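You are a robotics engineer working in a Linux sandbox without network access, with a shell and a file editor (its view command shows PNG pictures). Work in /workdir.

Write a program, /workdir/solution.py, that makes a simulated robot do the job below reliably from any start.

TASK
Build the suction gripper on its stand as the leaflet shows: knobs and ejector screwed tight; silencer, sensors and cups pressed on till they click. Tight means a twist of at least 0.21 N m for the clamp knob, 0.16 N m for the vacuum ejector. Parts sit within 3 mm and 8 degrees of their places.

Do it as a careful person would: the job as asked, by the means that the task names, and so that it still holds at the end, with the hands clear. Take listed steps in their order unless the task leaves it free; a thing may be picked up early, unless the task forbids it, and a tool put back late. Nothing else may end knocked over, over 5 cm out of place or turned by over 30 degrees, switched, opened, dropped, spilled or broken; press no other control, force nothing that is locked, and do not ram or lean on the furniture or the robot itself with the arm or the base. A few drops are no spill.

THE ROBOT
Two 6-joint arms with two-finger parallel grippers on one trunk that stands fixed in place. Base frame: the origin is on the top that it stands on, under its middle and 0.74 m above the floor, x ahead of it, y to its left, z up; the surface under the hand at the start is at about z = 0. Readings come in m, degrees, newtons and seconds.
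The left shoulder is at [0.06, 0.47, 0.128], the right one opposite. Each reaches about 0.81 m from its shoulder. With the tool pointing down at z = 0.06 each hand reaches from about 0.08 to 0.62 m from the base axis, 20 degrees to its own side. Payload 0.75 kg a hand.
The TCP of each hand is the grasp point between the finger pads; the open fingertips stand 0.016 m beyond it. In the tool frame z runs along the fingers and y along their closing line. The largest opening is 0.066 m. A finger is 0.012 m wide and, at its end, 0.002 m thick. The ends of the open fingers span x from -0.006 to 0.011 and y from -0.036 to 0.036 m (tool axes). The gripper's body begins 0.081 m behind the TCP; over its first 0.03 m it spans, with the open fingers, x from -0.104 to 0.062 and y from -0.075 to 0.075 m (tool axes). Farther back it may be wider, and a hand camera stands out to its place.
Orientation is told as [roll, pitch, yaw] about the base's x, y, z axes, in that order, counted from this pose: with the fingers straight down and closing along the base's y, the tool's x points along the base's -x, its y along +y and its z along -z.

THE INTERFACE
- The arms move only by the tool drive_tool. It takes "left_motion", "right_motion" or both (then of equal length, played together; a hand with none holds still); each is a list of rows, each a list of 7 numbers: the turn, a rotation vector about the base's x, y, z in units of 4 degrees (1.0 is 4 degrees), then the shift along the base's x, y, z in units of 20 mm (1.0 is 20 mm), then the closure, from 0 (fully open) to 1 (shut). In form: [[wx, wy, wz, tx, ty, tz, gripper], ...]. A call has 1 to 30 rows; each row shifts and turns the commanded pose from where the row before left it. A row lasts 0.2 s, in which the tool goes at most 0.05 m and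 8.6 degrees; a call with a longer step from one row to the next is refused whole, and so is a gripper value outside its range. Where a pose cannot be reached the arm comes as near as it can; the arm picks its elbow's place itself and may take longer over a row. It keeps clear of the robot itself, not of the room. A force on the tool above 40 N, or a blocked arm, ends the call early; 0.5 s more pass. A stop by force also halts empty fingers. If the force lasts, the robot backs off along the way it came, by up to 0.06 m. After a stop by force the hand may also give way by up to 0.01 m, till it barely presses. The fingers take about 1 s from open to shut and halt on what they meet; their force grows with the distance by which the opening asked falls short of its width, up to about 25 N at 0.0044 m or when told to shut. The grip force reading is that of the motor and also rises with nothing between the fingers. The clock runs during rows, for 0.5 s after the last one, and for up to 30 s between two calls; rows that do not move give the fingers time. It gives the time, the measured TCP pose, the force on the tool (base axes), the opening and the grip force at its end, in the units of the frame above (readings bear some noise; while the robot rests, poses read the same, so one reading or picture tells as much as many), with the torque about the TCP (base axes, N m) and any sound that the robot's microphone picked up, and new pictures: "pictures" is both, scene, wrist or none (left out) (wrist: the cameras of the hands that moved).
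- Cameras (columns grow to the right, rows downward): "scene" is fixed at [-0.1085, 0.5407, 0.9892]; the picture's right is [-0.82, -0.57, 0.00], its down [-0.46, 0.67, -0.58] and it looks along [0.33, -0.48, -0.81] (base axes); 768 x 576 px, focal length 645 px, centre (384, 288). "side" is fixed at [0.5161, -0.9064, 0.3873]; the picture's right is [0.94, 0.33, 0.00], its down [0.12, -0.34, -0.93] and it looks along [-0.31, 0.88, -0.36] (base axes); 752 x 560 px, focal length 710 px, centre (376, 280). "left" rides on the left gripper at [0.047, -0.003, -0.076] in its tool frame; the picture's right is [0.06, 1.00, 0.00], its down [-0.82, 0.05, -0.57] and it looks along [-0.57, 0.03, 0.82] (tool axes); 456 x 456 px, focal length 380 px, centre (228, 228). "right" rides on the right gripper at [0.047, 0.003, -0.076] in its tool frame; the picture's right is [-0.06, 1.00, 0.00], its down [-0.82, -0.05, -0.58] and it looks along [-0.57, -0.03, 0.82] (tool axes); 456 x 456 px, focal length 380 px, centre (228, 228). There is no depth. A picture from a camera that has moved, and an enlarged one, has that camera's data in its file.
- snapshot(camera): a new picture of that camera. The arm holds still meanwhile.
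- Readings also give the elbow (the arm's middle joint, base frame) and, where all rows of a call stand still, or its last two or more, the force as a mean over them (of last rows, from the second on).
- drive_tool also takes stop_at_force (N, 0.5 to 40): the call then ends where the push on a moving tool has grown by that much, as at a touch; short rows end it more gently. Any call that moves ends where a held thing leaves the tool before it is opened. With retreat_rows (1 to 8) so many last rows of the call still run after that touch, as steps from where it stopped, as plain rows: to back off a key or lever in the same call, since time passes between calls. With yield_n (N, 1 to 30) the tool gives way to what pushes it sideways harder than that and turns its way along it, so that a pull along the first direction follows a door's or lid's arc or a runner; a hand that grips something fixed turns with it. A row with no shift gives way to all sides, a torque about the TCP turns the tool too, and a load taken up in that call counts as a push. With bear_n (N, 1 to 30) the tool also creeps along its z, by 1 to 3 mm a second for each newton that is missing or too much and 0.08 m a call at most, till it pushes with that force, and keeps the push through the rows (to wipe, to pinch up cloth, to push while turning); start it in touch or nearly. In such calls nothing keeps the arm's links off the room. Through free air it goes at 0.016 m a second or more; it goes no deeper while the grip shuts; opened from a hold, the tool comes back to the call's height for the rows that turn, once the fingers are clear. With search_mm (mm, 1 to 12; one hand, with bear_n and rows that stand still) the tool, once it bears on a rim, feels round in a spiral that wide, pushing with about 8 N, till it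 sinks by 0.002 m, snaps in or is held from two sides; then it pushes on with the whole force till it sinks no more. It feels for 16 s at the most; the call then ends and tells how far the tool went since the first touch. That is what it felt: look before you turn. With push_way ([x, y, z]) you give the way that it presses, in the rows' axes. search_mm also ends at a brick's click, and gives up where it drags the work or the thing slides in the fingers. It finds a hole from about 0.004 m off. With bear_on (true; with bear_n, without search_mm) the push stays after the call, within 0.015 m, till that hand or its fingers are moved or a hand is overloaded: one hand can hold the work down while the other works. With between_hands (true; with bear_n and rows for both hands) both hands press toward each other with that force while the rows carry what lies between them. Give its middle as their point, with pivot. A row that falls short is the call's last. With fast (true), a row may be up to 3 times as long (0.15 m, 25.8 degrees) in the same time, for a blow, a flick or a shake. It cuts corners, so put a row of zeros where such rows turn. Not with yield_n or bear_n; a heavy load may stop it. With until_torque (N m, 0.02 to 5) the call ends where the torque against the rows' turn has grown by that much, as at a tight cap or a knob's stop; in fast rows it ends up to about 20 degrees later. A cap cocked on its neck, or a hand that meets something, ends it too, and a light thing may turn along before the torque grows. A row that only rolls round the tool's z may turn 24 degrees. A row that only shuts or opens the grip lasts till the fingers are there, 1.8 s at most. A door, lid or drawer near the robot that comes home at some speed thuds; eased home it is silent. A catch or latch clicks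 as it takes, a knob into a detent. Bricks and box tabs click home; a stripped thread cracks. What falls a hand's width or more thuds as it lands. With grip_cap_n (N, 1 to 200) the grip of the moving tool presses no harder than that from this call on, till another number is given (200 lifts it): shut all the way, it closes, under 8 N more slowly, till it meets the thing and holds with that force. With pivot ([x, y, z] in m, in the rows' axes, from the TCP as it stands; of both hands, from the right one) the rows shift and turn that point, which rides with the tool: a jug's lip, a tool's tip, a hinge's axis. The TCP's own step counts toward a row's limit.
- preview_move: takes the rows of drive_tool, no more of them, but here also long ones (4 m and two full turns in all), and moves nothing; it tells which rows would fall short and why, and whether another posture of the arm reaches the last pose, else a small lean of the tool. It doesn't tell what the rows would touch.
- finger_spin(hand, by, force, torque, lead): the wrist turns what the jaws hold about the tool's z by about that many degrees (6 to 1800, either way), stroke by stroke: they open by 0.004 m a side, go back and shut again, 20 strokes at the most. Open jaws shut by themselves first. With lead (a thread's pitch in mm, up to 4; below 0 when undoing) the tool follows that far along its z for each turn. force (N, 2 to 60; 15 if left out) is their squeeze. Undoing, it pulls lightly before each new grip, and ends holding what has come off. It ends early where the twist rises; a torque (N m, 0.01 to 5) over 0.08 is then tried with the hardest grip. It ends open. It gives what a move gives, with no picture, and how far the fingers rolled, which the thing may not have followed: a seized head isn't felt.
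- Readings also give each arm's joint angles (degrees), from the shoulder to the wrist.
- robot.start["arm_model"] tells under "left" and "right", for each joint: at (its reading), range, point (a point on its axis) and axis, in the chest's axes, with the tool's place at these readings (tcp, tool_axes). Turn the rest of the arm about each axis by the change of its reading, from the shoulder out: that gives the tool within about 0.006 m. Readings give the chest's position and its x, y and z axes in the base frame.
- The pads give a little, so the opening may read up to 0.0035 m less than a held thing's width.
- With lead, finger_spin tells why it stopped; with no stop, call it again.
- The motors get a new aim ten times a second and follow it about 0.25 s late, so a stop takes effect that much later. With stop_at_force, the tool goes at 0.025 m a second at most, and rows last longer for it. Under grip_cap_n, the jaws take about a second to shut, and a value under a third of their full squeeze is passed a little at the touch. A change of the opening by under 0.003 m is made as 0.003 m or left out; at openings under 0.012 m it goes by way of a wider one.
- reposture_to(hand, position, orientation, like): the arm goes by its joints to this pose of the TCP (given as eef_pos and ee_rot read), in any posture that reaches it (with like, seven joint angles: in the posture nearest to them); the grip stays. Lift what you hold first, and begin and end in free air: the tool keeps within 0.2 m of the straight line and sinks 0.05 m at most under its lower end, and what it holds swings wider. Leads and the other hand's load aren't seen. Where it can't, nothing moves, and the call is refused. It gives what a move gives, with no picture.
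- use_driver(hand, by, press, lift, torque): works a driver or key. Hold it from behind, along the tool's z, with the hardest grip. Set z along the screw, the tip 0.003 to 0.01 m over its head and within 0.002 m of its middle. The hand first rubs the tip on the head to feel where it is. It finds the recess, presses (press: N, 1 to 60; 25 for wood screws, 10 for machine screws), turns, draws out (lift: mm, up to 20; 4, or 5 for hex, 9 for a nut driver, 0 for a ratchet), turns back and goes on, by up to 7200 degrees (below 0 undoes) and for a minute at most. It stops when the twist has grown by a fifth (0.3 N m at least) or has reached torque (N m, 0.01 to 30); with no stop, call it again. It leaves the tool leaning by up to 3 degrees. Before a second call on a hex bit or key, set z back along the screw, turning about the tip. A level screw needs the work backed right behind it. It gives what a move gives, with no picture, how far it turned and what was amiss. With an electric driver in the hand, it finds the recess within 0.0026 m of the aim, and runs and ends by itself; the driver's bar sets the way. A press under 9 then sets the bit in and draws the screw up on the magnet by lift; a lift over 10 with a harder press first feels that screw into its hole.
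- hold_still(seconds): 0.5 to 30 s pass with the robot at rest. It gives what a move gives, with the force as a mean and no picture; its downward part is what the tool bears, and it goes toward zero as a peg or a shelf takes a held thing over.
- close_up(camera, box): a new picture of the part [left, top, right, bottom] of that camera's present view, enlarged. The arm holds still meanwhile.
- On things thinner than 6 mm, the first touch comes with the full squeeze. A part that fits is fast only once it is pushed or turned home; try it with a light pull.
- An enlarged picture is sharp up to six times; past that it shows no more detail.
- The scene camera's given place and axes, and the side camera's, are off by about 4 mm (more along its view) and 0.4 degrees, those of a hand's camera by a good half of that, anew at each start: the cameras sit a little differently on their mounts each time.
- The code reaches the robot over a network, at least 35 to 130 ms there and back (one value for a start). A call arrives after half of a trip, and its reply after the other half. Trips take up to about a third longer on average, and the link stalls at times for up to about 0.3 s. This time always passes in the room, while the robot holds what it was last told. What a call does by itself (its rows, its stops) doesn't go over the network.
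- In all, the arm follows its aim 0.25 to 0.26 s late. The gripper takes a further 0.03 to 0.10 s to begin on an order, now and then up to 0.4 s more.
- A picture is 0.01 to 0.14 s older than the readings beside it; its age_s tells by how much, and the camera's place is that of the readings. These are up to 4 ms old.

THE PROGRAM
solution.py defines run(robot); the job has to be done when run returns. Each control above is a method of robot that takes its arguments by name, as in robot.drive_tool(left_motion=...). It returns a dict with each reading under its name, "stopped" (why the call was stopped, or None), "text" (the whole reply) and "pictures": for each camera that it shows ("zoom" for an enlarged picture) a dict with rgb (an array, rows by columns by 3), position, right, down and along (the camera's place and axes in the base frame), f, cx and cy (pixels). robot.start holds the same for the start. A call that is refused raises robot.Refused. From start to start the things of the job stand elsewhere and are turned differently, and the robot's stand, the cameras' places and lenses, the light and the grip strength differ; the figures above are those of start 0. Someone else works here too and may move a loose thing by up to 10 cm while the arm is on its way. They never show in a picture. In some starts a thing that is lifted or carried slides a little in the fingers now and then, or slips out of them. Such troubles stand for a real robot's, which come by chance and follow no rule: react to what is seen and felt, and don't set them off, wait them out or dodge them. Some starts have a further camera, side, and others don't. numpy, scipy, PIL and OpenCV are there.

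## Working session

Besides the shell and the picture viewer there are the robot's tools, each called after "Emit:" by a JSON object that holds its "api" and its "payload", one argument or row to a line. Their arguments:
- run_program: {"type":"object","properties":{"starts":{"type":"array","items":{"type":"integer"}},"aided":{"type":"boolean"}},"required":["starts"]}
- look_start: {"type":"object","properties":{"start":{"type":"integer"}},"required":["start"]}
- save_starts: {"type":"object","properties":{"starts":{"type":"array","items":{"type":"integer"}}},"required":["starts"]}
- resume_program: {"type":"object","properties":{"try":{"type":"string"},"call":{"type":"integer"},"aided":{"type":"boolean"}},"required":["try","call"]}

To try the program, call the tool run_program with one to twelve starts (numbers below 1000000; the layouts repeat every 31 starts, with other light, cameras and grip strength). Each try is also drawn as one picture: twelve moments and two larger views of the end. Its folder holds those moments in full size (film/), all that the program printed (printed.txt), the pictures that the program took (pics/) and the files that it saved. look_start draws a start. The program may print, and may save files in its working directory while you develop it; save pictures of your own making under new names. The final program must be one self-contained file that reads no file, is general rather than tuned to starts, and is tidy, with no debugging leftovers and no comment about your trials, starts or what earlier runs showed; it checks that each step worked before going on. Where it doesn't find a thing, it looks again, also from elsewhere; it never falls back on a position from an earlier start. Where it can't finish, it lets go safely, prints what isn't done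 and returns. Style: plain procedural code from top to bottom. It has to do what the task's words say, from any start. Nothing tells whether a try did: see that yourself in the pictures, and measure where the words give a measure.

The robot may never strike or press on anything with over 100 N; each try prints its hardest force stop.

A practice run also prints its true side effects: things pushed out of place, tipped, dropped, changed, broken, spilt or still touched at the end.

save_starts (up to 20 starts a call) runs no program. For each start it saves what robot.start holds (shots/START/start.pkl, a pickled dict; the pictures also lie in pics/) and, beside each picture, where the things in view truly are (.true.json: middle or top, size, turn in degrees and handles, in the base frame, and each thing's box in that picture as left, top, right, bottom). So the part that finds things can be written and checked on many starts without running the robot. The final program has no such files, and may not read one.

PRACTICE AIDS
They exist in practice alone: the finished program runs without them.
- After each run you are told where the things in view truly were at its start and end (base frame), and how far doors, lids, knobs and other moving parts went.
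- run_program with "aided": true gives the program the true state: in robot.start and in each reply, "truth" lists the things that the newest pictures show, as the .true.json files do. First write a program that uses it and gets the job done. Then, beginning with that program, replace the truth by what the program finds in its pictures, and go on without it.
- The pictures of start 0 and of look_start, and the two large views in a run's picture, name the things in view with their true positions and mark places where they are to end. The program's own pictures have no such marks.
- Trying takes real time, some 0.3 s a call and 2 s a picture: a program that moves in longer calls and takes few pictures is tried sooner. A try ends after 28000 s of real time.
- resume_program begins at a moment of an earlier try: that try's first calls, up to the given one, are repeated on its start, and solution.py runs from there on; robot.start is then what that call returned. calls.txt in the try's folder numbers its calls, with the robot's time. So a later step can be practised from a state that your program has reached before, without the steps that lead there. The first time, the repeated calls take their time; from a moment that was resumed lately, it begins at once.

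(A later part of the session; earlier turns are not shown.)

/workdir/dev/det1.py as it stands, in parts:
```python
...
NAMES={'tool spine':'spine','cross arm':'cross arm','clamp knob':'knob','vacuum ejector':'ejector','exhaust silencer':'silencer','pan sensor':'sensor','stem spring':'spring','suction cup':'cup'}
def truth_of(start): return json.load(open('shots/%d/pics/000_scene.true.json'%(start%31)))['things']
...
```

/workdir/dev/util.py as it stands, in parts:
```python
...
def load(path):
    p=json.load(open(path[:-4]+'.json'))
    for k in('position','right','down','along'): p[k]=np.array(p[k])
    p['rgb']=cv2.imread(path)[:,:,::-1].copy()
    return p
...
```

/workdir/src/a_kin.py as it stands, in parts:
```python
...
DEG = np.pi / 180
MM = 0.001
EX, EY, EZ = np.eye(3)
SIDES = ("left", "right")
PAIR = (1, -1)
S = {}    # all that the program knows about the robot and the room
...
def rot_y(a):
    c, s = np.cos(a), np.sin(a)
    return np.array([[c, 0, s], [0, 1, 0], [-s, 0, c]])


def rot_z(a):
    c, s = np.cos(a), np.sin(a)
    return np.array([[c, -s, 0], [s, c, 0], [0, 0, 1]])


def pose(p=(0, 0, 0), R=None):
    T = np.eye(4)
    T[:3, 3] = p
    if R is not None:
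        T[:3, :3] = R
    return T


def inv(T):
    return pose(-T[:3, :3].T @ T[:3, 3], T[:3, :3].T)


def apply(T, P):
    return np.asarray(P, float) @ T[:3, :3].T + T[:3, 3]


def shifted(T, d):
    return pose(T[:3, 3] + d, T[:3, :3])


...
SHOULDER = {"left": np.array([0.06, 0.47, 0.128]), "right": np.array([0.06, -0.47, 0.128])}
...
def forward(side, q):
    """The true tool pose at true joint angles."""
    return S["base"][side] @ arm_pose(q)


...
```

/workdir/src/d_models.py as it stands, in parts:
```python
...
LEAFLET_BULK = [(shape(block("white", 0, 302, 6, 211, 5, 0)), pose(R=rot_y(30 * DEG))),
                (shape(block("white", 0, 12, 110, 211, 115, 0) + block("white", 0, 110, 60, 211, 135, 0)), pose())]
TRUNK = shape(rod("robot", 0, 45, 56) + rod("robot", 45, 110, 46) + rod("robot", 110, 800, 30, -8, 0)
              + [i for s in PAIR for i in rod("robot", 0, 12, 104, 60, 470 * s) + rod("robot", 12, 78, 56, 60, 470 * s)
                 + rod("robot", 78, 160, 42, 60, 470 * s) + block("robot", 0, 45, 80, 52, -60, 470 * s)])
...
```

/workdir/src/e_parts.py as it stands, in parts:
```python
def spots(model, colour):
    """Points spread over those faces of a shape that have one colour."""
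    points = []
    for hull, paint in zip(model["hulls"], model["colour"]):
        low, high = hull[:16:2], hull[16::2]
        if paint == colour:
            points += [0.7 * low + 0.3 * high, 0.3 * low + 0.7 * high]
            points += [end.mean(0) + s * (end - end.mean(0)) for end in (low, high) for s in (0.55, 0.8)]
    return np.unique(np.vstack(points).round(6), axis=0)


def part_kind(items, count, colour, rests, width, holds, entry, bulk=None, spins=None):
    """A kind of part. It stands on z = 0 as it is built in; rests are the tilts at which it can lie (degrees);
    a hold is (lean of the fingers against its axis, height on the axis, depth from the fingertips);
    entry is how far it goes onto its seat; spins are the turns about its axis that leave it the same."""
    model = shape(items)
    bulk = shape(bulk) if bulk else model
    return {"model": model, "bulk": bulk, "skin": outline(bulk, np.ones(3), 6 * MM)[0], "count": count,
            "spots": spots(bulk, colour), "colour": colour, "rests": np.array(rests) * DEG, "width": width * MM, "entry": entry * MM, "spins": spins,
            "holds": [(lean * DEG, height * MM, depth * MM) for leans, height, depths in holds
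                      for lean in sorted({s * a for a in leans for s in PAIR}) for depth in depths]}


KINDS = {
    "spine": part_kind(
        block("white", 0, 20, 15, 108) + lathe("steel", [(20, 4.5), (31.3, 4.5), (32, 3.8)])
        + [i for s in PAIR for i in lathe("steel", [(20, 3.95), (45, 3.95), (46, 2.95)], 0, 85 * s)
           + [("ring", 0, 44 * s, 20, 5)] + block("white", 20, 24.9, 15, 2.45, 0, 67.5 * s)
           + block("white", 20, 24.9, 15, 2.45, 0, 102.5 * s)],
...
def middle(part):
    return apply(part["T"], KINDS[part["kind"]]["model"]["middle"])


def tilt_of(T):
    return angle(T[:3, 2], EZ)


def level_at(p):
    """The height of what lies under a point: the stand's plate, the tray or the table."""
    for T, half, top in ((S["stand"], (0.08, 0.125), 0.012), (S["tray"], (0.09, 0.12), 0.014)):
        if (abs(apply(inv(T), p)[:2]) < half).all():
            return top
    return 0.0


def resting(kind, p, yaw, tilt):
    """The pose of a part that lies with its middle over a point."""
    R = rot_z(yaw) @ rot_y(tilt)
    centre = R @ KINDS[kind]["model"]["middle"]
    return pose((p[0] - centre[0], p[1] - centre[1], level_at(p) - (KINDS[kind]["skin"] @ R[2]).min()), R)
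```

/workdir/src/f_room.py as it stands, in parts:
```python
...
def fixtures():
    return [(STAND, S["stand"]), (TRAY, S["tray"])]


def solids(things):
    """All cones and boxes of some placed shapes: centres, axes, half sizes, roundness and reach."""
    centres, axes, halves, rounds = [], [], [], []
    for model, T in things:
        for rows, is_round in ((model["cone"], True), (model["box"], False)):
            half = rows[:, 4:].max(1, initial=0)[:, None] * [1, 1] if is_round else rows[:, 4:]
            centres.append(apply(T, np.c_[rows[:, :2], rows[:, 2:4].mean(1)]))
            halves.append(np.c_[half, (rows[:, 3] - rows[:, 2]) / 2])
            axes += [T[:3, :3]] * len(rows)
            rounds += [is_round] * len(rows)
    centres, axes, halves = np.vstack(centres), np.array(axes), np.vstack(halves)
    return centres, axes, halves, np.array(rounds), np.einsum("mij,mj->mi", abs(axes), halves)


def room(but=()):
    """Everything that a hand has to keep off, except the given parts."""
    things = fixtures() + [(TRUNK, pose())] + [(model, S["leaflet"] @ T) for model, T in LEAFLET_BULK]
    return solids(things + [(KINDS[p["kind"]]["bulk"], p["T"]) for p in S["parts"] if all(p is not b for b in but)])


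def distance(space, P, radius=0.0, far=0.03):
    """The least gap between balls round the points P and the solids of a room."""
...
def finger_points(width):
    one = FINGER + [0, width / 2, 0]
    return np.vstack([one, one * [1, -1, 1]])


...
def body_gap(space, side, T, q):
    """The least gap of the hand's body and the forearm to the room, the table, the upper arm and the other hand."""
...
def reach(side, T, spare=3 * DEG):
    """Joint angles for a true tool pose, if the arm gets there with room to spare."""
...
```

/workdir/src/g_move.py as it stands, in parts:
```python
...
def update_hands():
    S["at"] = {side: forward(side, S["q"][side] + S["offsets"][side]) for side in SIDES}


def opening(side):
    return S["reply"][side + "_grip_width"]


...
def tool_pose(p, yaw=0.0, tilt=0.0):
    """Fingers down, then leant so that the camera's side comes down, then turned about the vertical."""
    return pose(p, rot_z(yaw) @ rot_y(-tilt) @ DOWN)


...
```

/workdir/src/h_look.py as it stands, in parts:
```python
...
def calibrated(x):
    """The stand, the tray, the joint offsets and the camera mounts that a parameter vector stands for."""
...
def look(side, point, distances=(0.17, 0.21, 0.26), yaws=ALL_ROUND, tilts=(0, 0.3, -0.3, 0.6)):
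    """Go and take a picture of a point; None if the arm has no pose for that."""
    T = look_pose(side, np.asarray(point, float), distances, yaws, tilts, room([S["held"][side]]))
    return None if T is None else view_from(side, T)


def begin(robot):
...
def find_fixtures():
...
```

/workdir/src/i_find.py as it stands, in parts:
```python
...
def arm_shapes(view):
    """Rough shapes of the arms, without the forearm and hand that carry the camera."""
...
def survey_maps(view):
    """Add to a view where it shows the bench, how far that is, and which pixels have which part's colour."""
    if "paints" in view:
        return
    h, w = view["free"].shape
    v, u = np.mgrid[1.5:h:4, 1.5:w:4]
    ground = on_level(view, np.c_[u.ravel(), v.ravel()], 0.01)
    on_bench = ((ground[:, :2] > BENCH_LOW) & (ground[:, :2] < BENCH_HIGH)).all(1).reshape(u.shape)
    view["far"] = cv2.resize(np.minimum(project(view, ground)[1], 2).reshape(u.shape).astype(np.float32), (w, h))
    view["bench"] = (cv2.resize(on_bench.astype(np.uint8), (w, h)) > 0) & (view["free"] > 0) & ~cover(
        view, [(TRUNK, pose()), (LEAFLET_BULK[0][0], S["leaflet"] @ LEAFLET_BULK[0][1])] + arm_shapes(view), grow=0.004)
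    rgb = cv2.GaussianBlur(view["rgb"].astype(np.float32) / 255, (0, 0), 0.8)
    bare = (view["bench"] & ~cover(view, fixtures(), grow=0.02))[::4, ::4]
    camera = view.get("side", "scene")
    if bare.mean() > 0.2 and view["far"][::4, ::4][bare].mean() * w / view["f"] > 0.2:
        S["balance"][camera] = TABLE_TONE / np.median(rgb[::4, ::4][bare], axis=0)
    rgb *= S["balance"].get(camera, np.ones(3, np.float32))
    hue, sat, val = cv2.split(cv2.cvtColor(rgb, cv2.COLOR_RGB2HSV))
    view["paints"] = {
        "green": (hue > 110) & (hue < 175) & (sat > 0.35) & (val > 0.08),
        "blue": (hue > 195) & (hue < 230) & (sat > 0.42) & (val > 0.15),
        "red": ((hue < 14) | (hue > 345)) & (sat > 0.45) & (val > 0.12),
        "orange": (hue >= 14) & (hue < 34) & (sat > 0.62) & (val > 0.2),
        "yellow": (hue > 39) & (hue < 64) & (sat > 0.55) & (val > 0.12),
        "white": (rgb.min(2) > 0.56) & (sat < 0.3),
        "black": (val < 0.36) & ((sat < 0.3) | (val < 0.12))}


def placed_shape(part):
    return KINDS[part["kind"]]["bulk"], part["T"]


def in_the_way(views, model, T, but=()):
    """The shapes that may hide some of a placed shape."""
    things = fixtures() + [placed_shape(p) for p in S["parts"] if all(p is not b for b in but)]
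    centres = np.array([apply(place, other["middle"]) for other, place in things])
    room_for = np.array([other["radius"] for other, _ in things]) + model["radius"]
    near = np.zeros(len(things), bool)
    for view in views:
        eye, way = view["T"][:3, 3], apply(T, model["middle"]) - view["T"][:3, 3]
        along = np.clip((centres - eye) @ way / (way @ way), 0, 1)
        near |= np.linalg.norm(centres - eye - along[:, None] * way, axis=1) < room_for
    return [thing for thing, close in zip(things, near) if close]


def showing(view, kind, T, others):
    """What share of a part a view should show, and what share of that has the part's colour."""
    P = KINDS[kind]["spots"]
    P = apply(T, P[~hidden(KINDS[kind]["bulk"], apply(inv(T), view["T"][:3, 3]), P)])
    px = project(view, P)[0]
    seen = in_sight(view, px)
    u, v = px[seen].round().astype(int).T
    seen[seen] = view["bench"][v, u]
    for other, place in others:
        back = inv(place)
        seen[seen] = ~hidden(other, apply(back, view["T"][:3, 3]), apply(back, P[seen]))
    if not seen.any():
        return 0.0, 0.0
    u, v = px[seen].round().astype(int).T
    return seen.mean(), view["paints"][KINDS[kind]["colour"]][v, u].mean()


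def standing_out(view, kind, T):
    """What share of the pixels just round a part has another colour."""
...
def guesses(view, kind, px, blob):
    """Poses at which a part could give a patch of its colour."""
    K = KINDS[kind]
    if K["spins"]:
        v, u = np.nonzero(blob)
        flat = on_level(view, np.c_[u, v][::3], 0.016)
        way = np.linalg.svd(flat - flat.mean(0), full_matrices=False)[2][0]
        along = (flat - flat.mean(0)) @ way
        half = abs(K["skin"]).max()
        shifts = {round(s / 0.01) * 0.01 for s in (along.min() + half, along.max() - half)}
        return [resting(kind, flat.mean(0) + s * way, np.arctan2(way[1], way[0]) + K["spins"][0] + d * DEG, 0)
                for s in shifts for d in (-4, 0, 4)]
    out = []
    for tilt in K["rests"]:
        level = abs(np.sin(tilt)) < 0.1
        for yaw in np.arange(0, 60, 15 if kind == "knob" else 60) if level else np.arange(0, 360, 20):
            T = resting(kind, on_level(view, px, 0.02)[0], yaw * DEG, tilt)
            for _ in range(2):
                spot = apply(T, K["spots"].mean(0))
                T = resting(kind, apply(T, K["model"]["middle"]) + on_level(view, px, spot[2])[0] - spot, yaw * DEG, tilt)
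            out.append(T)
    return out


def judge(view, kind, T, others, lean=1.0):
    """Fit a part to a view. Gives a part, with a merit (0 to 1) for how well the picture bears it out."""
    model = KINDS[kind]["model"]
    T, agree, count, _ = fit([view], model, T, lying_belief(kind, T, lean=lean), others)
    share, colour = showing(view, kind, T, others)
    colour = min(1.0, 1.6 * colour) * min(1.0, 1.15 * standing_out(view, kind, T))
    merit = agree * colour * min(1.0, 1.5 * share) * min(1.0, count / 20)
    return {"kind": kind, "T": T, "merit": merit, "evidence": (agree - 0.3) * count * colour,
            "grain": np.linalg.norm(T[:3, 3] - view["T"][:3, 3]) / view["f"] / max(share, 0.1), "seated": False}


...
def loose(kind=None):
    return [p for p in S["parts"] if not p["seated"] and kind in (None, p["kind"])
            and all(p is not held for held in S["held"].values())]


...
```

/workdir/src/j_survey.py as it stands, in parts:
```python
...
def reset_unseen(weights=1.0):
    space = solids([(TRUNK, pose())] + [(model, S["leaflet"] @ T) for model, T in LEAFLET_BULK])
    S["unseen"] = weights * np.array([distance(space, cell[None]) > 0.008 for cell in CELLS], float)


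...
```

View /workdir/tmp/det.png

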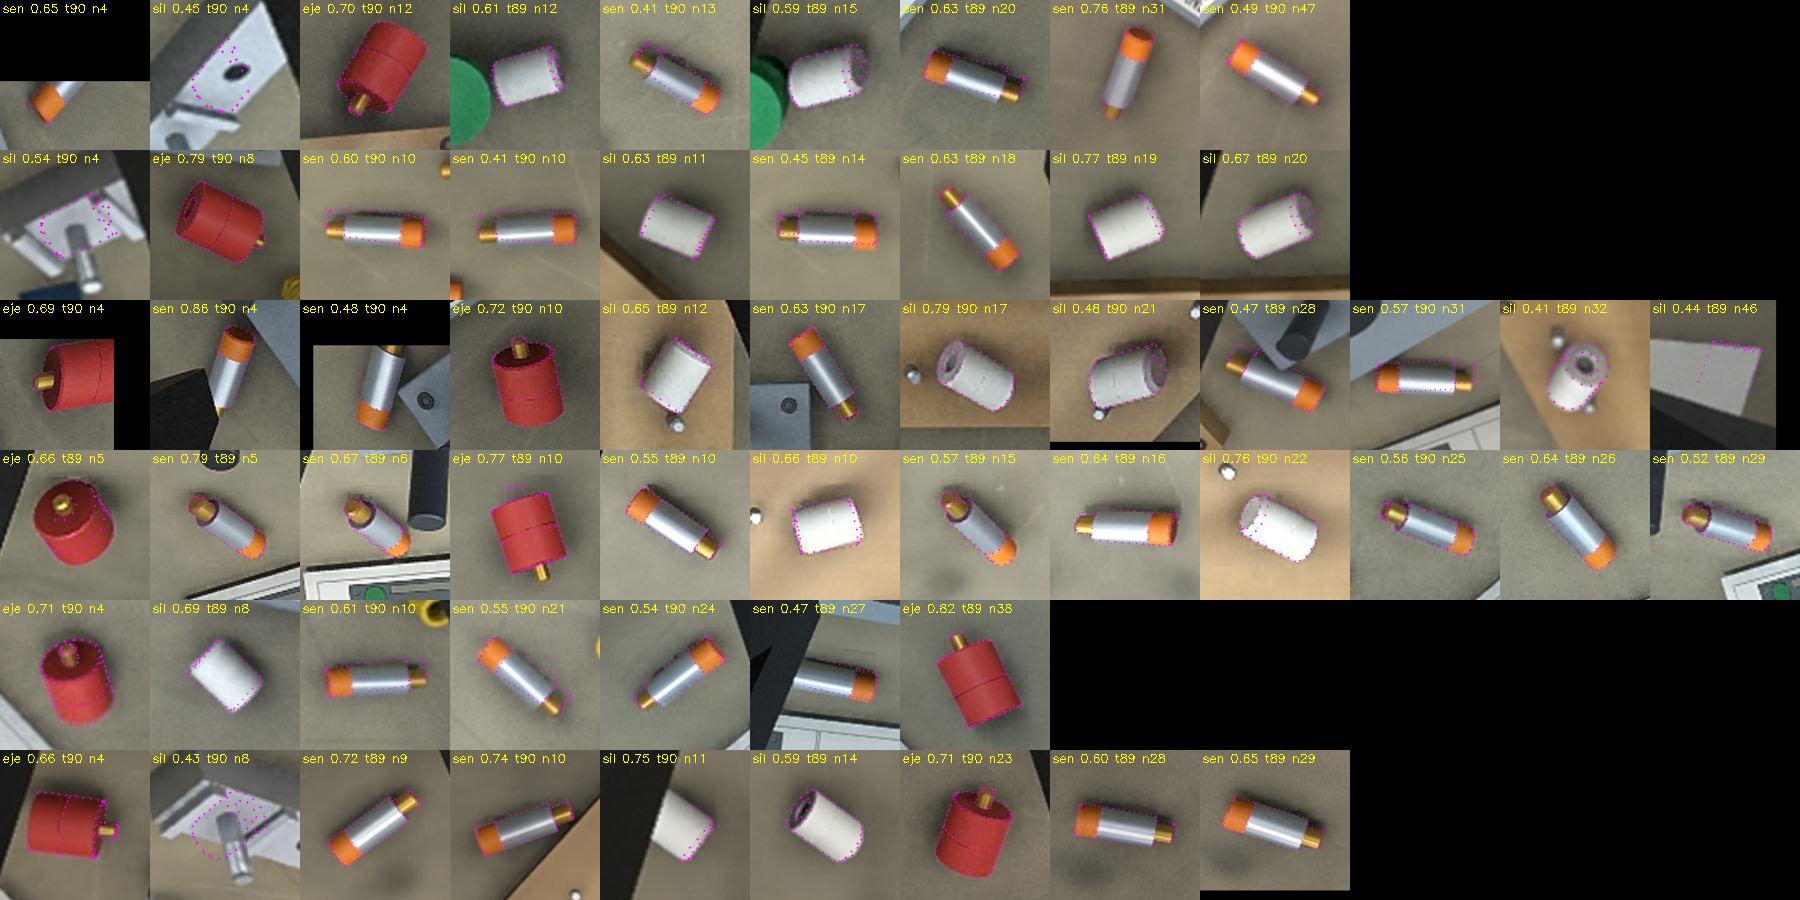

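```bash
cd /workdir && python3 - <<'E'
s=open('src/e_parts.py').read()
s=s.replace('''    return np.unique(np.vstack(points).round(6), axis=0)
''','''    return np.unique(np.vstack(points).round(6), axis=0) if points else np.zeros((0, 3))
''')
s=s.replace('''            "spots": spots(bulk, colour), "colour": colour, "rests": np.array(rests) * DEG, "width": width * MM, "entry": entry * MM, "spins": spins,
''','''            "spots": {paint: spots(bulk, paint) for paint in (colour, "brass")}, "colour": colour,
            "rests": np.array(rests) * DEG, "width": width * MM, "entry": entry * MM, "spins": spins,
''')
open('src/e_parts.py','w').write(s)
s=open('src/i_find.py').read()
s=s.replace('''def showing(view, kind, T, others):
    """What share of a part a view should show, and what share of that has the part's colour."""
    P = KINDS[kind]["spots"]
''','''def showing(view, kind, T, others, colour=None):
    """What share of a part's coloured faces a view should show, and what share of that has their colour."""
    colour = colour or KINDS[kind]["colour"]
    P = KINDS[kind]["spots"][colour]
''')
s=s.replace('''view["paints"][KINDS[kind]["colour"]][v, u].mean()


def standing''','''view["paints"][colour][v, u].mean()


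def standing''')
s=s.replace('''K["spots"].mean(0)''','''K["spots"][K["colour"]].mean(0)''')
s=s.replace('''        "white": (rgb''','''        "brass": (hue > 27) & (hue < 58) & (sat > 0.48),
        "white": (rgb''')
s=s.replace('''    merit = agree * colour * min''','''    if kind in ("ejector", "sensor", "knob"):
        shown, brass = showing(view, kind, T, others, "brass")
        colour *= 1 - 0.5 * min(1.0, 3 * shown) * max(0.0, 1 - 1.6 * brass)
    merit = agree * colour * min''')
open('src/i_find.py','w').write(s)
E
python3 dev/det3.py 007 knob,sensor,ejector
```

```text
runs/007_start0 0.16 s/view gauge [-6.  1.] 0.45 EXTRA silencer [ 404 -274    9] t89 m0.59; BAD spring [-2  8  5] t0/90 dy-23 m0.45; MISSING pan sensor [0.0606, -0.1592, 0.008] t90 | low: [('silencer', 0.59), ('spring', 0.45), ('sensor', 0.49)]
runs/007_start15 0.25 s/view gauge [-2.  0.] 0.05 EXTRA silencer [ 374 -334    8] t89 m0.67 | low: [('sensor', 0.44), ('sensor', 0.55)]
runs/007_start2 0.18 s/view gauge [-3. -0.] 0.11 EXTRA silencer [ 214 -225   22] t89 m0.41; EXTRA silencer [622 183   9] t89 m0.44 | low: [('silencer', 0.41), ('silencer', 0.44), ('sensor', 0.51)]
runs/007_start24 0.18 s/view gauge [-1.  0.] 0.14 EXTRA silencer [ 372 -229   22] t90 m0.41; MISSING clamp knob [0.4871, 0.3162, 0.01] t0; MISSING pan sensor [0.4771, -0.0878, 0.008] t90 | low: [('spring', 0.41), ('silencer', 0.41)]
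runs/007_start27 0.17 s/view gauge [-0.  0.] -0.92 BAD cup [ 1  3 -8] t0/146 dy0 m0.54; EXTRA silencer [158 112   9] t89 m0.69 | low: [('cross arm', 0.6), ('sensor', 0.47), ('cup', 0.54)]
runs/007_start3 0.15 s/view gauge [9. 0.] 0.0 EXTRA silencer [ 500 -328    9] t89 m0.59 | low: [('silencer', 0.59)]
```

View /workdir/tmp/det.png

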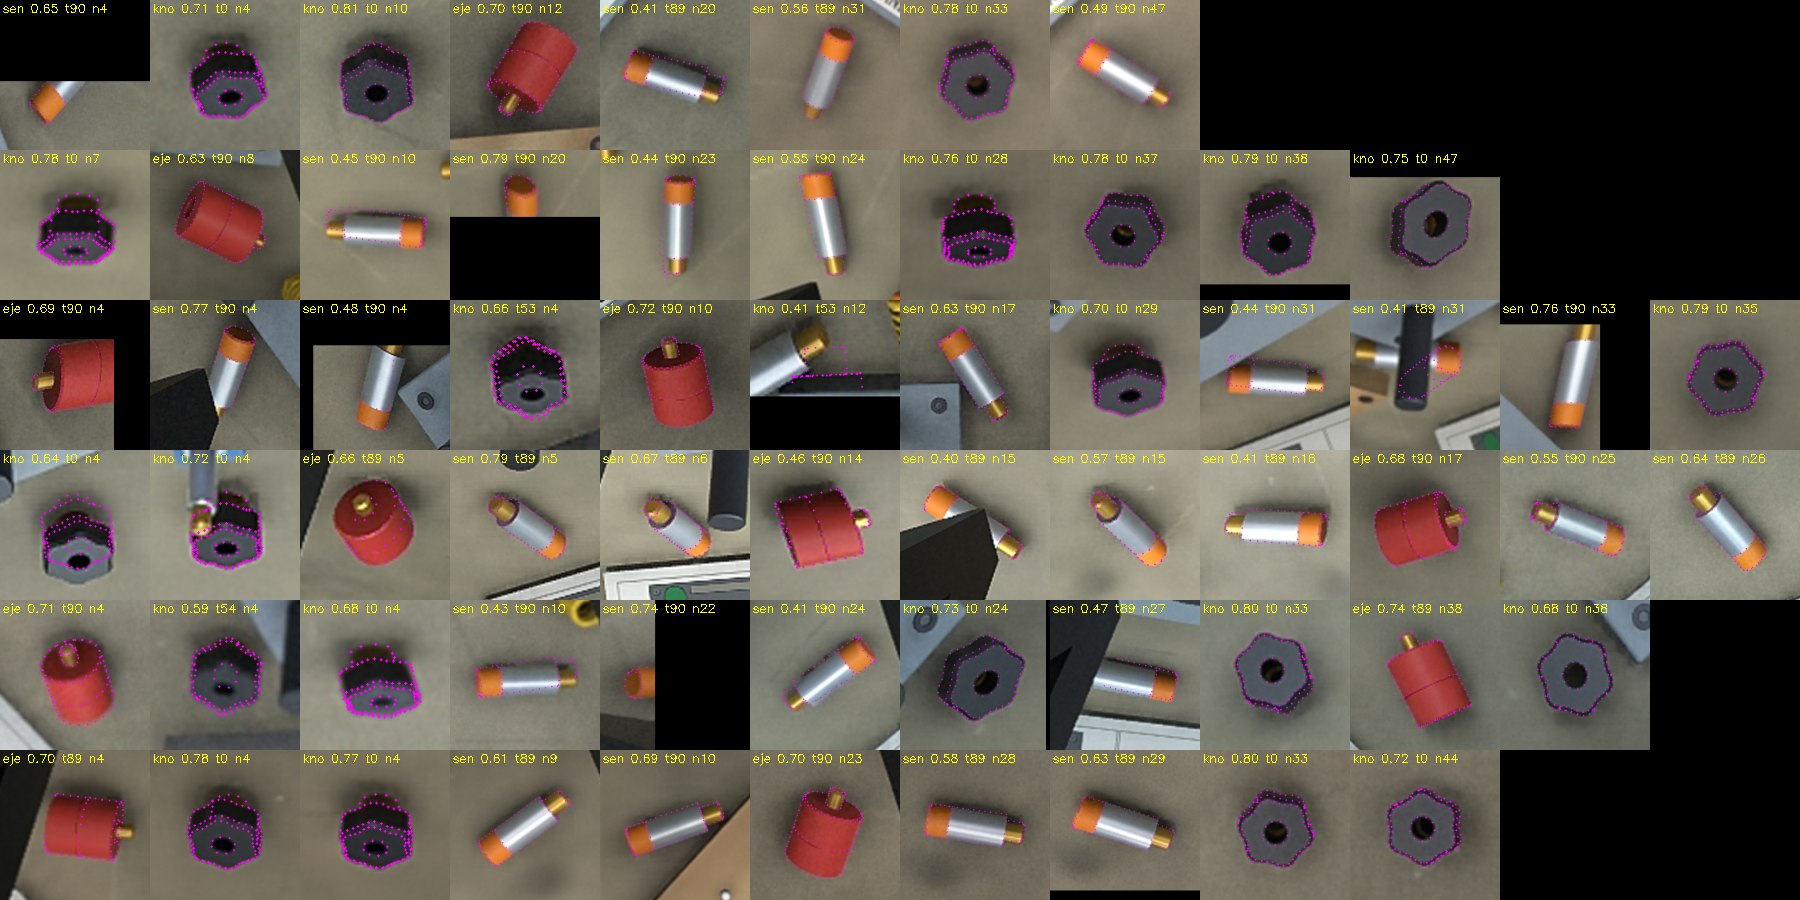

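```bash
cd /workdir && python3 - <<'E'
s=open('src/i_find.py').read()
s=s.replace('''    merit = agree * colour * min(1.0, 1.5 * share) * min(1.0, count / 20)
''','''    by_colour = 0 if KINDS[kind]["colour"] in ("white", "black") else 0.3
    merit = (by_colour + (1 - by_colour) * agree) * colour * min(1.0, 1.5 * share) * min(1.0, count / 20)
''')
s=s.replace('''        view, [(TRUNK, pose()), (LEAFLET_BULK[0][0], S["leaflet"] @ LEAFLET_BULK[0][1])] + arm_shapes(view), grow=0.004)''','''        view, furniture() + arm_shapes(view), grow=0.004)''')
open('src/i_find.py','w').write(s)
s=open('src/f_room.py').read()
s=s.replace('''def solids(things):''','''def furniture():
    return [(TRUNK, pose())] + [(model, S["leaflet"] @ T) for model, T in LEAFLET_BULK]


def placed_shape(part):
    return KINDS[part["kind"]]["bulk"], part["T"]


def solids(things):''')
s=s.replace('''def room(but=()):
    """Everything that a hand has to keep off, except the given parts."""
    things = fixtures() + [(TRUNK, pose())] + [(model, S["leaflet"] @ T) for model, T in LEAFLET_BULK]
    return solids(things + [(KINDS[p["kind"]]["bulk"], p["T"]) for p in S["parts"] if all(p is not b for b in but)])
''','''def others_than(*but):
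    """The parts that are not in a hand, except the given ones."""
    return [p for p in S["parts"] if all(p is not b for b in (*but, *S["held"].values()))]


def room(*but, more=()):
    """Everything that a hand has to keep off, except the given parts."""
    return solids(fixtures() + furniture() + [placed_shape(p) for p in [*others_than(*but), *more]])
''')
open('src/f_room.py','w').write(s)
s=open('src/i_find.py').read()
s=s.replace('''def placed_shape(part):
    return KINDS[part["kind"]]["bulk"], part["T"]


''','')
s=s.replace('''[placed_shape(p) for p in S["parts"] if all(p is not b for b in but)]''','''[placed_shape(p) for p in S["parts"] if all(p is not b for b in but)]''')
s=s.replace('''    return [p for p in S["parts"] if not p["seated"] and kind in (None, p["kind"])
            and all(p is not held for held in S["held"].values())]
''','''    return [p for p in others_than() if not p["seated"] and kind in (None, p["kind"])]
''')
open('src/i_find.py','w').write(s)
for f in ('src/g_move.py','src/h_look.py'):
    s=open(f).read().replace('room([S["held"][side]])','room()'); open(f,'w').write(s)
s=open('src/j_survey.py').read()
s=s.replace('''solids([(TRUNK, pose())] + [(model, S["leaflet"] @ T) for model, T in LEAFLET_BULK])''','solids(furniture())')
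open('src/j_survey.py','w').write(s)
s=open('src/g_move.py').read()
s=s.replace('''    S["at"] = {side: forward(side, S["q"][side] + S["offsets"][side]) for side in SIDES}
''','''    S["at"] = {side: forward(side, S["q"][side] + S["offsets"][side]) for side in SIDES}
    for side, part in S["held"].items():
        if part:
            part["T"] = S["at"][side] @ part["in_hand"]
''')
open('src/g_move.py','w').write(s)
E
python3 dev/det3.py 007 knob,sensor,ejector
cat > src/k_plan.py <<'E'

# ---------------------------------------------------------------- choosing grasps

# The leaflet's steps: the kind of part, the step that carries it (None: the stand) and its place there (mm).
STEPS = ([("spine", None, (0, 0, 36))]
         + [("cross arm", 0, (0, 85 * s, 20)) for s in PAIR] + [("knob", 0, (0, 85 * s, 32)) for s in PAIR]
         + [("ejector", 0, (0, 0, 20)), ("silencer", 5, (0, 0, 30))] + [("sensor", 0, (0, 44 * s, 9)) for s in PAIR]
         + [(kind, arm, (58 * s, 0, z)) for kind, z in (("spring", 16), ("cup", 43)) for arm in (1, 2) for s in PAIR])
SCREWED = ("knob", "ejector")
SPOTS = np.array([(x, y, 0) for x in np.arange(0.07, 0.52, 0.02) for y in np.arange(-0.46, 0.47, 0.02)])
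RELAY = 3.0    # the cost of setting a part down and taking it again, against that of an awkward grasp


def seat_pose(step):
    _, carrier, place = STEPS[step]
    under = S["stand"] if carrier is None else S["built"][carrier]["T"] if carrier in S["built"] else seat_pose(carrier)
    return under @ pose(np.array(place) * MM)


def still_to_come():
    return [{"kind": STEPS[step][0], "T": seat_pose(step)} for step in range(len(STEPS)) if step not in S["built"]]


def hold_pose(kind, hold, spin=0.0):
    """A part's pose in the tool's frame."""
    lean, height, depth = hold
    across = 0 if kind in SCREWED and lean == 0 else 3.8 * MM
    return pose((across, 0, 0.016 - depth), rot_y(np.pi - lean) @ rot_z(spin)) @ pose((0, 0, -height))


def levelled(kind, T):
    """The same pose of a round part, turned about its axis till its y is level."""
    if KINDS[kind]["spins"] or tilt_of(T) < 0.2 or tilt_of(T) > np.pi - 0.2:
        return T
    return pose(T[:3, 3], rot_z(np.arctan2(T[1, 2], T[0, 2])) @ rot_y(tilt_of(T)))


def spins_of(kind, T, step=15):
    if KINDS[kind]["spins"]:
        return KINDS[kind]["spins"]
    return np.arange(0, 360, step) * DEG if abs(T[2, 2]) > 0.98 else (0, np.pi)


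def backed(T, far):
    return shifted(T, -far * T[:3, 2])


def hand_cost(space, side, T, widths, floor, rise=0.03):
    """How awkward it is to have the hand at a pose and to get there, and the best opening; None if it can't be."""
    q = reach(side, T)
    if q is None or reach(side, shifted(T, rise * EZ)) is None or reach(side, backed(T, 0.05)) is None:
        return None
    if apply(T, finger_points(widths[0]))[:, 2].min() < floor + 0.4 * MM:
        return None
    body = min(body_gap(space, side, T, q), body_gap(space, side, backed(T, 0.05), q))
    if body < 0.004:
        return None
    gaps = []
    for width in widths:
        points = np.vstack([apply(backed(T, back), finger_points(width)) for back in (0, 0.018)])
        points[:, 2] = np.maximum(points[:, 2], floor + 0.009)
        gaps.append(min(distance(space, points), 0.007))
    if max(gaps) < 0.3 * MM:
        return None
    strain = max(0, 42 * DEG - q[2]) * 3 + max(0, 35 * DEG - q[4]) * 3 + 0.1 * abs(q[5]) + 0.1 * abs(q[3])
    return 0.002 / max(gaps) + 0.008 / body + strain, widths[int(np.argmax(gaps))]


def best_pick(space, side, kind, T, hold):
    """The handiest way to take a lying part by a hold: cost, its pose in the hand and the opening. None if there is none."""
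    T = levelled(kind, T)
    floor = apply(T, KINDS[kind]["skin"])[:, 2].min()
    options = []
    for spin in spins_of(kind, T, 60 if kind == "knob" else 15):
        in_hand = hold_pose(kind, hold, spin)
        found = hand_cost(space, side, T @ inv(in_hand), KINDS[kind]["width"] + np.array([15, 10, 6]) * MM, floor)
        if found:
            options.append((found[0], in_hand, found[1]))
    return min(options, key=lambda o: o[0], default=None)


def best_put(space, side, kind, in_hand, targets, rise=0.03):
    """The handiest of some poses to bring a held part to: cost, that pose and the opening to let go with."""
    options = []
    for T in targets:
        floor = level_at(T[:3, 3])
        found = hand_cost(space, side, T @ inv(in_hand), KINDS[kind]["width"] + np.array([12, 7]) * MM, floor, rise)
        if found:
            options.append((found[0], T, found[1]))
    return min(options, key=lambda o: o[0], default=None)


def turned(kind, T):
    """All poses that leave a part the same as at T."""
    return [T @ pose(R=rot_z(a)) for a in ((0, np.pi) if KINDS[kind]["spins"] else np.arange(0, 360, 15) * DEG)]


def hold_cost(kind, hold):
    deepest = max(h[2] for h in KINDS[kind]["holds"] if h[:2] == hold[:2])
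    return 1.5 * abs(hold[0]) + (0.8 if hold[2] < deepest else 0)


def first_spin(kind):
    return (KINDS[kind]["spins"] or (0,))[0]


def finishes(step):
    """The hands and holds that can bring a part to its seat, each with its cost."""
    kind = STEPS[step][0]
    space, out = room(), []
    for side in SIDES:
        for hold in KINDS[kind]["holds"]:
            if abs(hold[0]) <= (0 if kind in SCREWED else 61 * DEG):
                put = best_put(space, side, kind, hold_pose(kind, hold, first_spin(kind)), turned(kind, seat_pose(step)),
                               KINDS[kind]["entry"] + 0.025)
                if put:
                    out.append((put[0] + hold_cost(kind, hold), side, hold))
    return sorted(out)


def best_way(space, kind, T, ends, bar=1e3):
    """The cheapest pick that suits one of some (cost, hand, hold): a plan, or None."""
    best = None
    for cost, side, hold in ends:
        if cost + 0.5 >= (best["cost"] if best else bar):
            break
        pick = best_pick(space, side, kind, T, hold)
        if pick and cost + pick[0] < (best["cost"] if best else bar):
            best = {"cost": cost + pick[0], "side": side, "hold": hold, "in_hand": pick[1], "width": pick[2]}
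    return best


def lay_downs(kind, spot, tilt):
    if tilt == 0 and not KINDS[kind]["spins"]:
        return [resting(kind, spot, 0, 0)]
    return [resting(kind, spot, yaw * DEG, tilt) for yaw in range(0, 180 if tilt == 0 else 360, 30)]


def free_spots(part, sides):
    """Clear places on the table that the given hands reach, the handiest first."""
    space = room(part, more=still_to_come())
    wanted = KINDS[part["kind"]]["width"] / 2 + 0.035
    out = []
    for spot in SPOTS:
        far = [np.linalg.norm((spot - SHOULDER[side])[:2]) for side in sides]
        if max(far) < 0.66 and min(far) > 0.24:
            gap = distance(space, spot[None] + 0.008 * EZ, far=wanted)
            if gap > wanted - 0.022:
                out.append((40 * (wanted - gap) + sum(12 * max(0, f - 0.5) for f in far)
                            + np.linalg.norm(spot - middle(part)) + np.linalg.norm(spot - S["stand"][:3, 3]), spot))
    return [spot for _, spot in sorted(out, key=lambda o: o[0])]


def best_relay(part, ends, bar=1e3):
    """The cheapest way to set a part down where one of some (cost, hand, hold) can take it: a plan, or None."""
    kind = part["kind"]
    here, clear, later = room(), room(part), room(part, more=still_to_come())
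    picks = [(side, hold, best_pick(here, side, kind, part["T"], hold)) for side in SIDES for hold in KINDS[kind]["holds"]]
    picks = sorted(((pick[0] + 0.4 * hold_cost(kind, hold), side, hold, pick) for side, hold, pick in picks if pick),
                   key=lambda p: p[0])
    best = None
    for tilt in ([0.0] if 0 in KINDS[kind]["rests"] else []) + ([np.pi / 2] if not KINDS[kind]["spins"] else []):
        for giver, taker in {(p[1], e[1]) for p in picks for e in ends}:
            tried, hits = [], 0
            for spot in free_spots(part, {giver, taker}):
                if hits >= 2 or len(tried) >= 14:
                    break
                if any(np.linalg.norm(spot - other) < 0.03 for other in tried):
                    continue
                tried.append(spot)
                for T in lay_downs(kind, spot, tilt):
                    limit = (best["cost"] if best else bar) - RELAY - picks[0][0] - 0.5 - tilt
                    if distance(later, apply(T, KINDS[kind]["skin"])) < 0.01:
                        continue
                    then = best_way(later, kind, T, [e for e in ends if e[1] == taker], limit)
                    for cost, side, hold, pick in picks if then else ():
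                        targets = turned(kind, T) if tilt == 0 else [T, T @ pose(R=rot_z(np.pi))]
                        put = side == giver and best_put(clear, side, kind, hold_pose(kind, hold, first_spin(kind)), targets)
                        if put:
                            hits += 1
                            cost += put[0] + then["cost"] + RELAY + tilt
                            if cost < (best["cost"] if best else bar):
                                best = {"cost": cost, "side": side, "hold": hold, "in_hand": pick[1], "width": pick[2],
                                        "spot": T}
                            break
    return best


def plan_for(step):
    """Which part to take for a step, how, and whether to set it down on the way: a plan, or None."""
    kind, ends, space = STEPS[step][0], finishes(step), room()
    parts = sorted(loose(kind), key=lambda p: -p["merit"])[:sum(
        STEPS[k][0] == kind and k not in S["built"] for k in range(len(STEPS)))]
    any_grasp = [(hold_cost(kind, hold), side, hold) for side in SIDES for hold in KINDS[kind]["holds"]
                 if abs(hold[0]) <= 61 * DEG]
    best = None
    for part in parts:
        plan = best_way(space, kind, part["T"], ends, best["cost"] if best else 1e3)
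        best = dict(plan, part=part) if plan else best
    for goal in (ends, sorted(any_grasp)):
        for part in parts:
            if not best or goal is ends and best["cost"] > RELAY + ends[0][0] + 1.7:
                plan = best_relay(part, goal, best["cost"] if best else 1e3)
                best = dict(plan, part=part) if plan else best
    return best
E
cat > dev/plan1.py <<'E'
from det1 import *
import sys,re
STANDS=pickle.load(open('tmp/stands.pkl','rb')) if os.path.exists('tmp/stands.pkl') else {}
def setup(k):
    start=pickle.load(open('shots/%d/start.pkl'%k,'rb'))
    class R: pass
    r=R(); r.start=start; r.snapshot=lambda camera:dict(pictures=start['pictures'],stopped=None)
    S.clear(); begin(r); S['built']={}
    if k not in STANDS:
        find_fixtures(); STANDS[k]=(S['x'].copy(),S['leaflet']); pickle.dump(STANDS,open('tmp/stands.pkl','wb'))
    S['x'],S['leaflet']=STANDS[k]; S.update(calibrated(S['x']))
    S['at']={s:tool_pose(SHOULDER[s]+[0.27,0,0.14]) for s in SIDES}
    for t in truth_of(k):
        kind=NAMES[t['name']]; tilt=t['tilt']*DEG if t['tilt']>10 else 0
        yaw=(t['yaw']+(180 if t['tilt']>10 else 0)+(0 if kind!='spring' else 90))*DEG
        S['parts'].append(dict(kind=kind,T=resting(kind,np.array(t['centre']),yaw,tilt),merit=1,seated=False))
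    rng=np.random.default_rng(k)
    while True:
        p=np.r_[rng.uniform(.08,.5),rng.uniform(-.48,.1),0]; T=resting('silencer',p,rng.uniform(0,6.3),np.pi/2)
        if distance(room(),apply(T,KINDS['silencer']['skin'])+[0,0,.006])>.005 and distance(solids([placed_shape(q) for q in S['parts']]),apply(T,KINDS['silencer']['skin']))>.015: break
    S['parts'].append(dict(kind='silencer',T=T,merit=1,seated=False))
def show(p): return '%s%+d/%d%s(%.1f)'%(p['side'][0],round(p['hold'][0]/DEG),p['hold'][2]*1000,'>%d,%d,t%d'%(*(p['spot'][:2,3]*100),tilt_of(p['spot'])/DEG) if 'spot' in p else '',p['cost'])
if __name__=='__main__':
  for k in map(int,sys.argv[1:]):
    setup(k); t0=time.time(); out=[]; n=0
    for step in range(len(STEPS)):
        out.append(STEPS[step][0][:3]+':')
        for _ in range(4):
            p=plan_for(step)
            if not p: out.append('FAIL%s'%[((middle(q)*1000).astype(int).tolist(),int(tilt_of(q['T'])/DEG)) for q in loose(STEPS[step][0])]); S['built'][step]=dict(kind=STEPS[step][0],T=seat_pose(step),seated=True); S['parts'].append(S['built'][step]); break
            out.append(show(p)); n+=1
            if 'spot' in p: p['part']['T']=p['spot']
            else: p['part'].update(T=seat_pose(step),seated=True); S['built'][step]=p['part']; break
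    print(k,(S['stand'][:2,3]*1000).astype(int),'%d moves %.0fs'%(n,time.time()-t0),' '.join(out),flush=True)
E
timeout 500 python3 dev/plan1.py 3 0
```

```text
runs/007_start0 0.16 s/view gauge [-6.  1.] 0.43 EXTRA silencer [ 404 -274    9] t89 m0.59 | low: [('silencer', 0.59), ('sensor', 0.49)]
runs/007_start15 0.25 s/view gauge [-2.  0.] 0.05 EXTRA silencer [ 374 -334    8] t89 m0.67 | low: [('sensor', 0.46), ('sensor', 0.41)]
runs/007_start2 0.16 s/view gauge [-3. -1.] 0.11 EXTRA silencer [ 214 -225   22] t89 m0.41 | low: [('silencer', 0.41)]
runs/007_start24 0.19 s/view gauge [-1.  0.] 0.13 BAD ejector [ 8 -4  0] t89/90 dy179 m0.42; EXTRA silencer [ 372 -229   22] t90 m0.41; MISSING clamp knob [0.4872, 0.3162, 0.01] t0; MISSING pan sensor [0.477, -0.0879, 0.008] t90 | low: [('ejector', 0.42), ('spring', 0.47), ('silencer', 0.41)]
runs/007_start27 0.15 s/view gauge [-0.  0.] -0.94 BAD cup [ 1  3 -8] t0/146 dy0 m0.68; EXTRA silencer [158 112   9] t89 m0.69 | low: [('sensor', 0.46), ('sensor', 0.51)]
runs/007_start3 0.16 s/view gauge [9. 0.] 0.0 EXTRA silencer [ 500 -328    9] t89 m0.59 | low: [('silencer', 0.59)]
3 [316  56] 19 moves 34s spi: l+0/8(1.3) cro: l+30/3(4.0) cro: l+30/3(4.1) kno: l+0/8(1.2) kno: l+0/8>19,2,t0(5.8) r+0/8(1.3) eje: l+90/8>44,14,t90(9.2) l-50/8>45,20,t0(6.5) l+0/11(1.2) sil: r+90/5>14,-23,t90(9.7) r+45/5(2.9) sen: r+60/4(3.2) sen: r+60/4(4.1) spr: l+20/9(2.5) spr: r-35/9(2.3) spr: l-35/5(5.4) spr: FAIL[([317, -6, 25], 0)] cup: l-30/10(1.9) cup: r-30/10(2.2) cup: r+0/10(1.1) cup: FAIL[([382, -426, 12], 180)]
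0 [275  15] 18 moves 18s spi: l+0/8(1.3) cro: l+30/3(4.0) cro: l+30/3(4.1) kno: l+0/8(1.2) kno: r+0/8(1.2) eje: r+45/8>13,-23,t0(7.1) r+0/11(1.1) sil: r-45/5(2.6) sen: r+45/4(2.9) sen: l-90/4>14,-3,t90(10.8) r+45/4(3.6) spr: l+0/9(1.2) spr: r-20/9(1.7) spr: r+0/9(1.1) spr: r+60/4(3.2) cup: r-30/10(2.1) cup: r-15/10(1.6) cup: r+0/10(1.1) cup: FAIL[([285, -145, 13], 59)]
```

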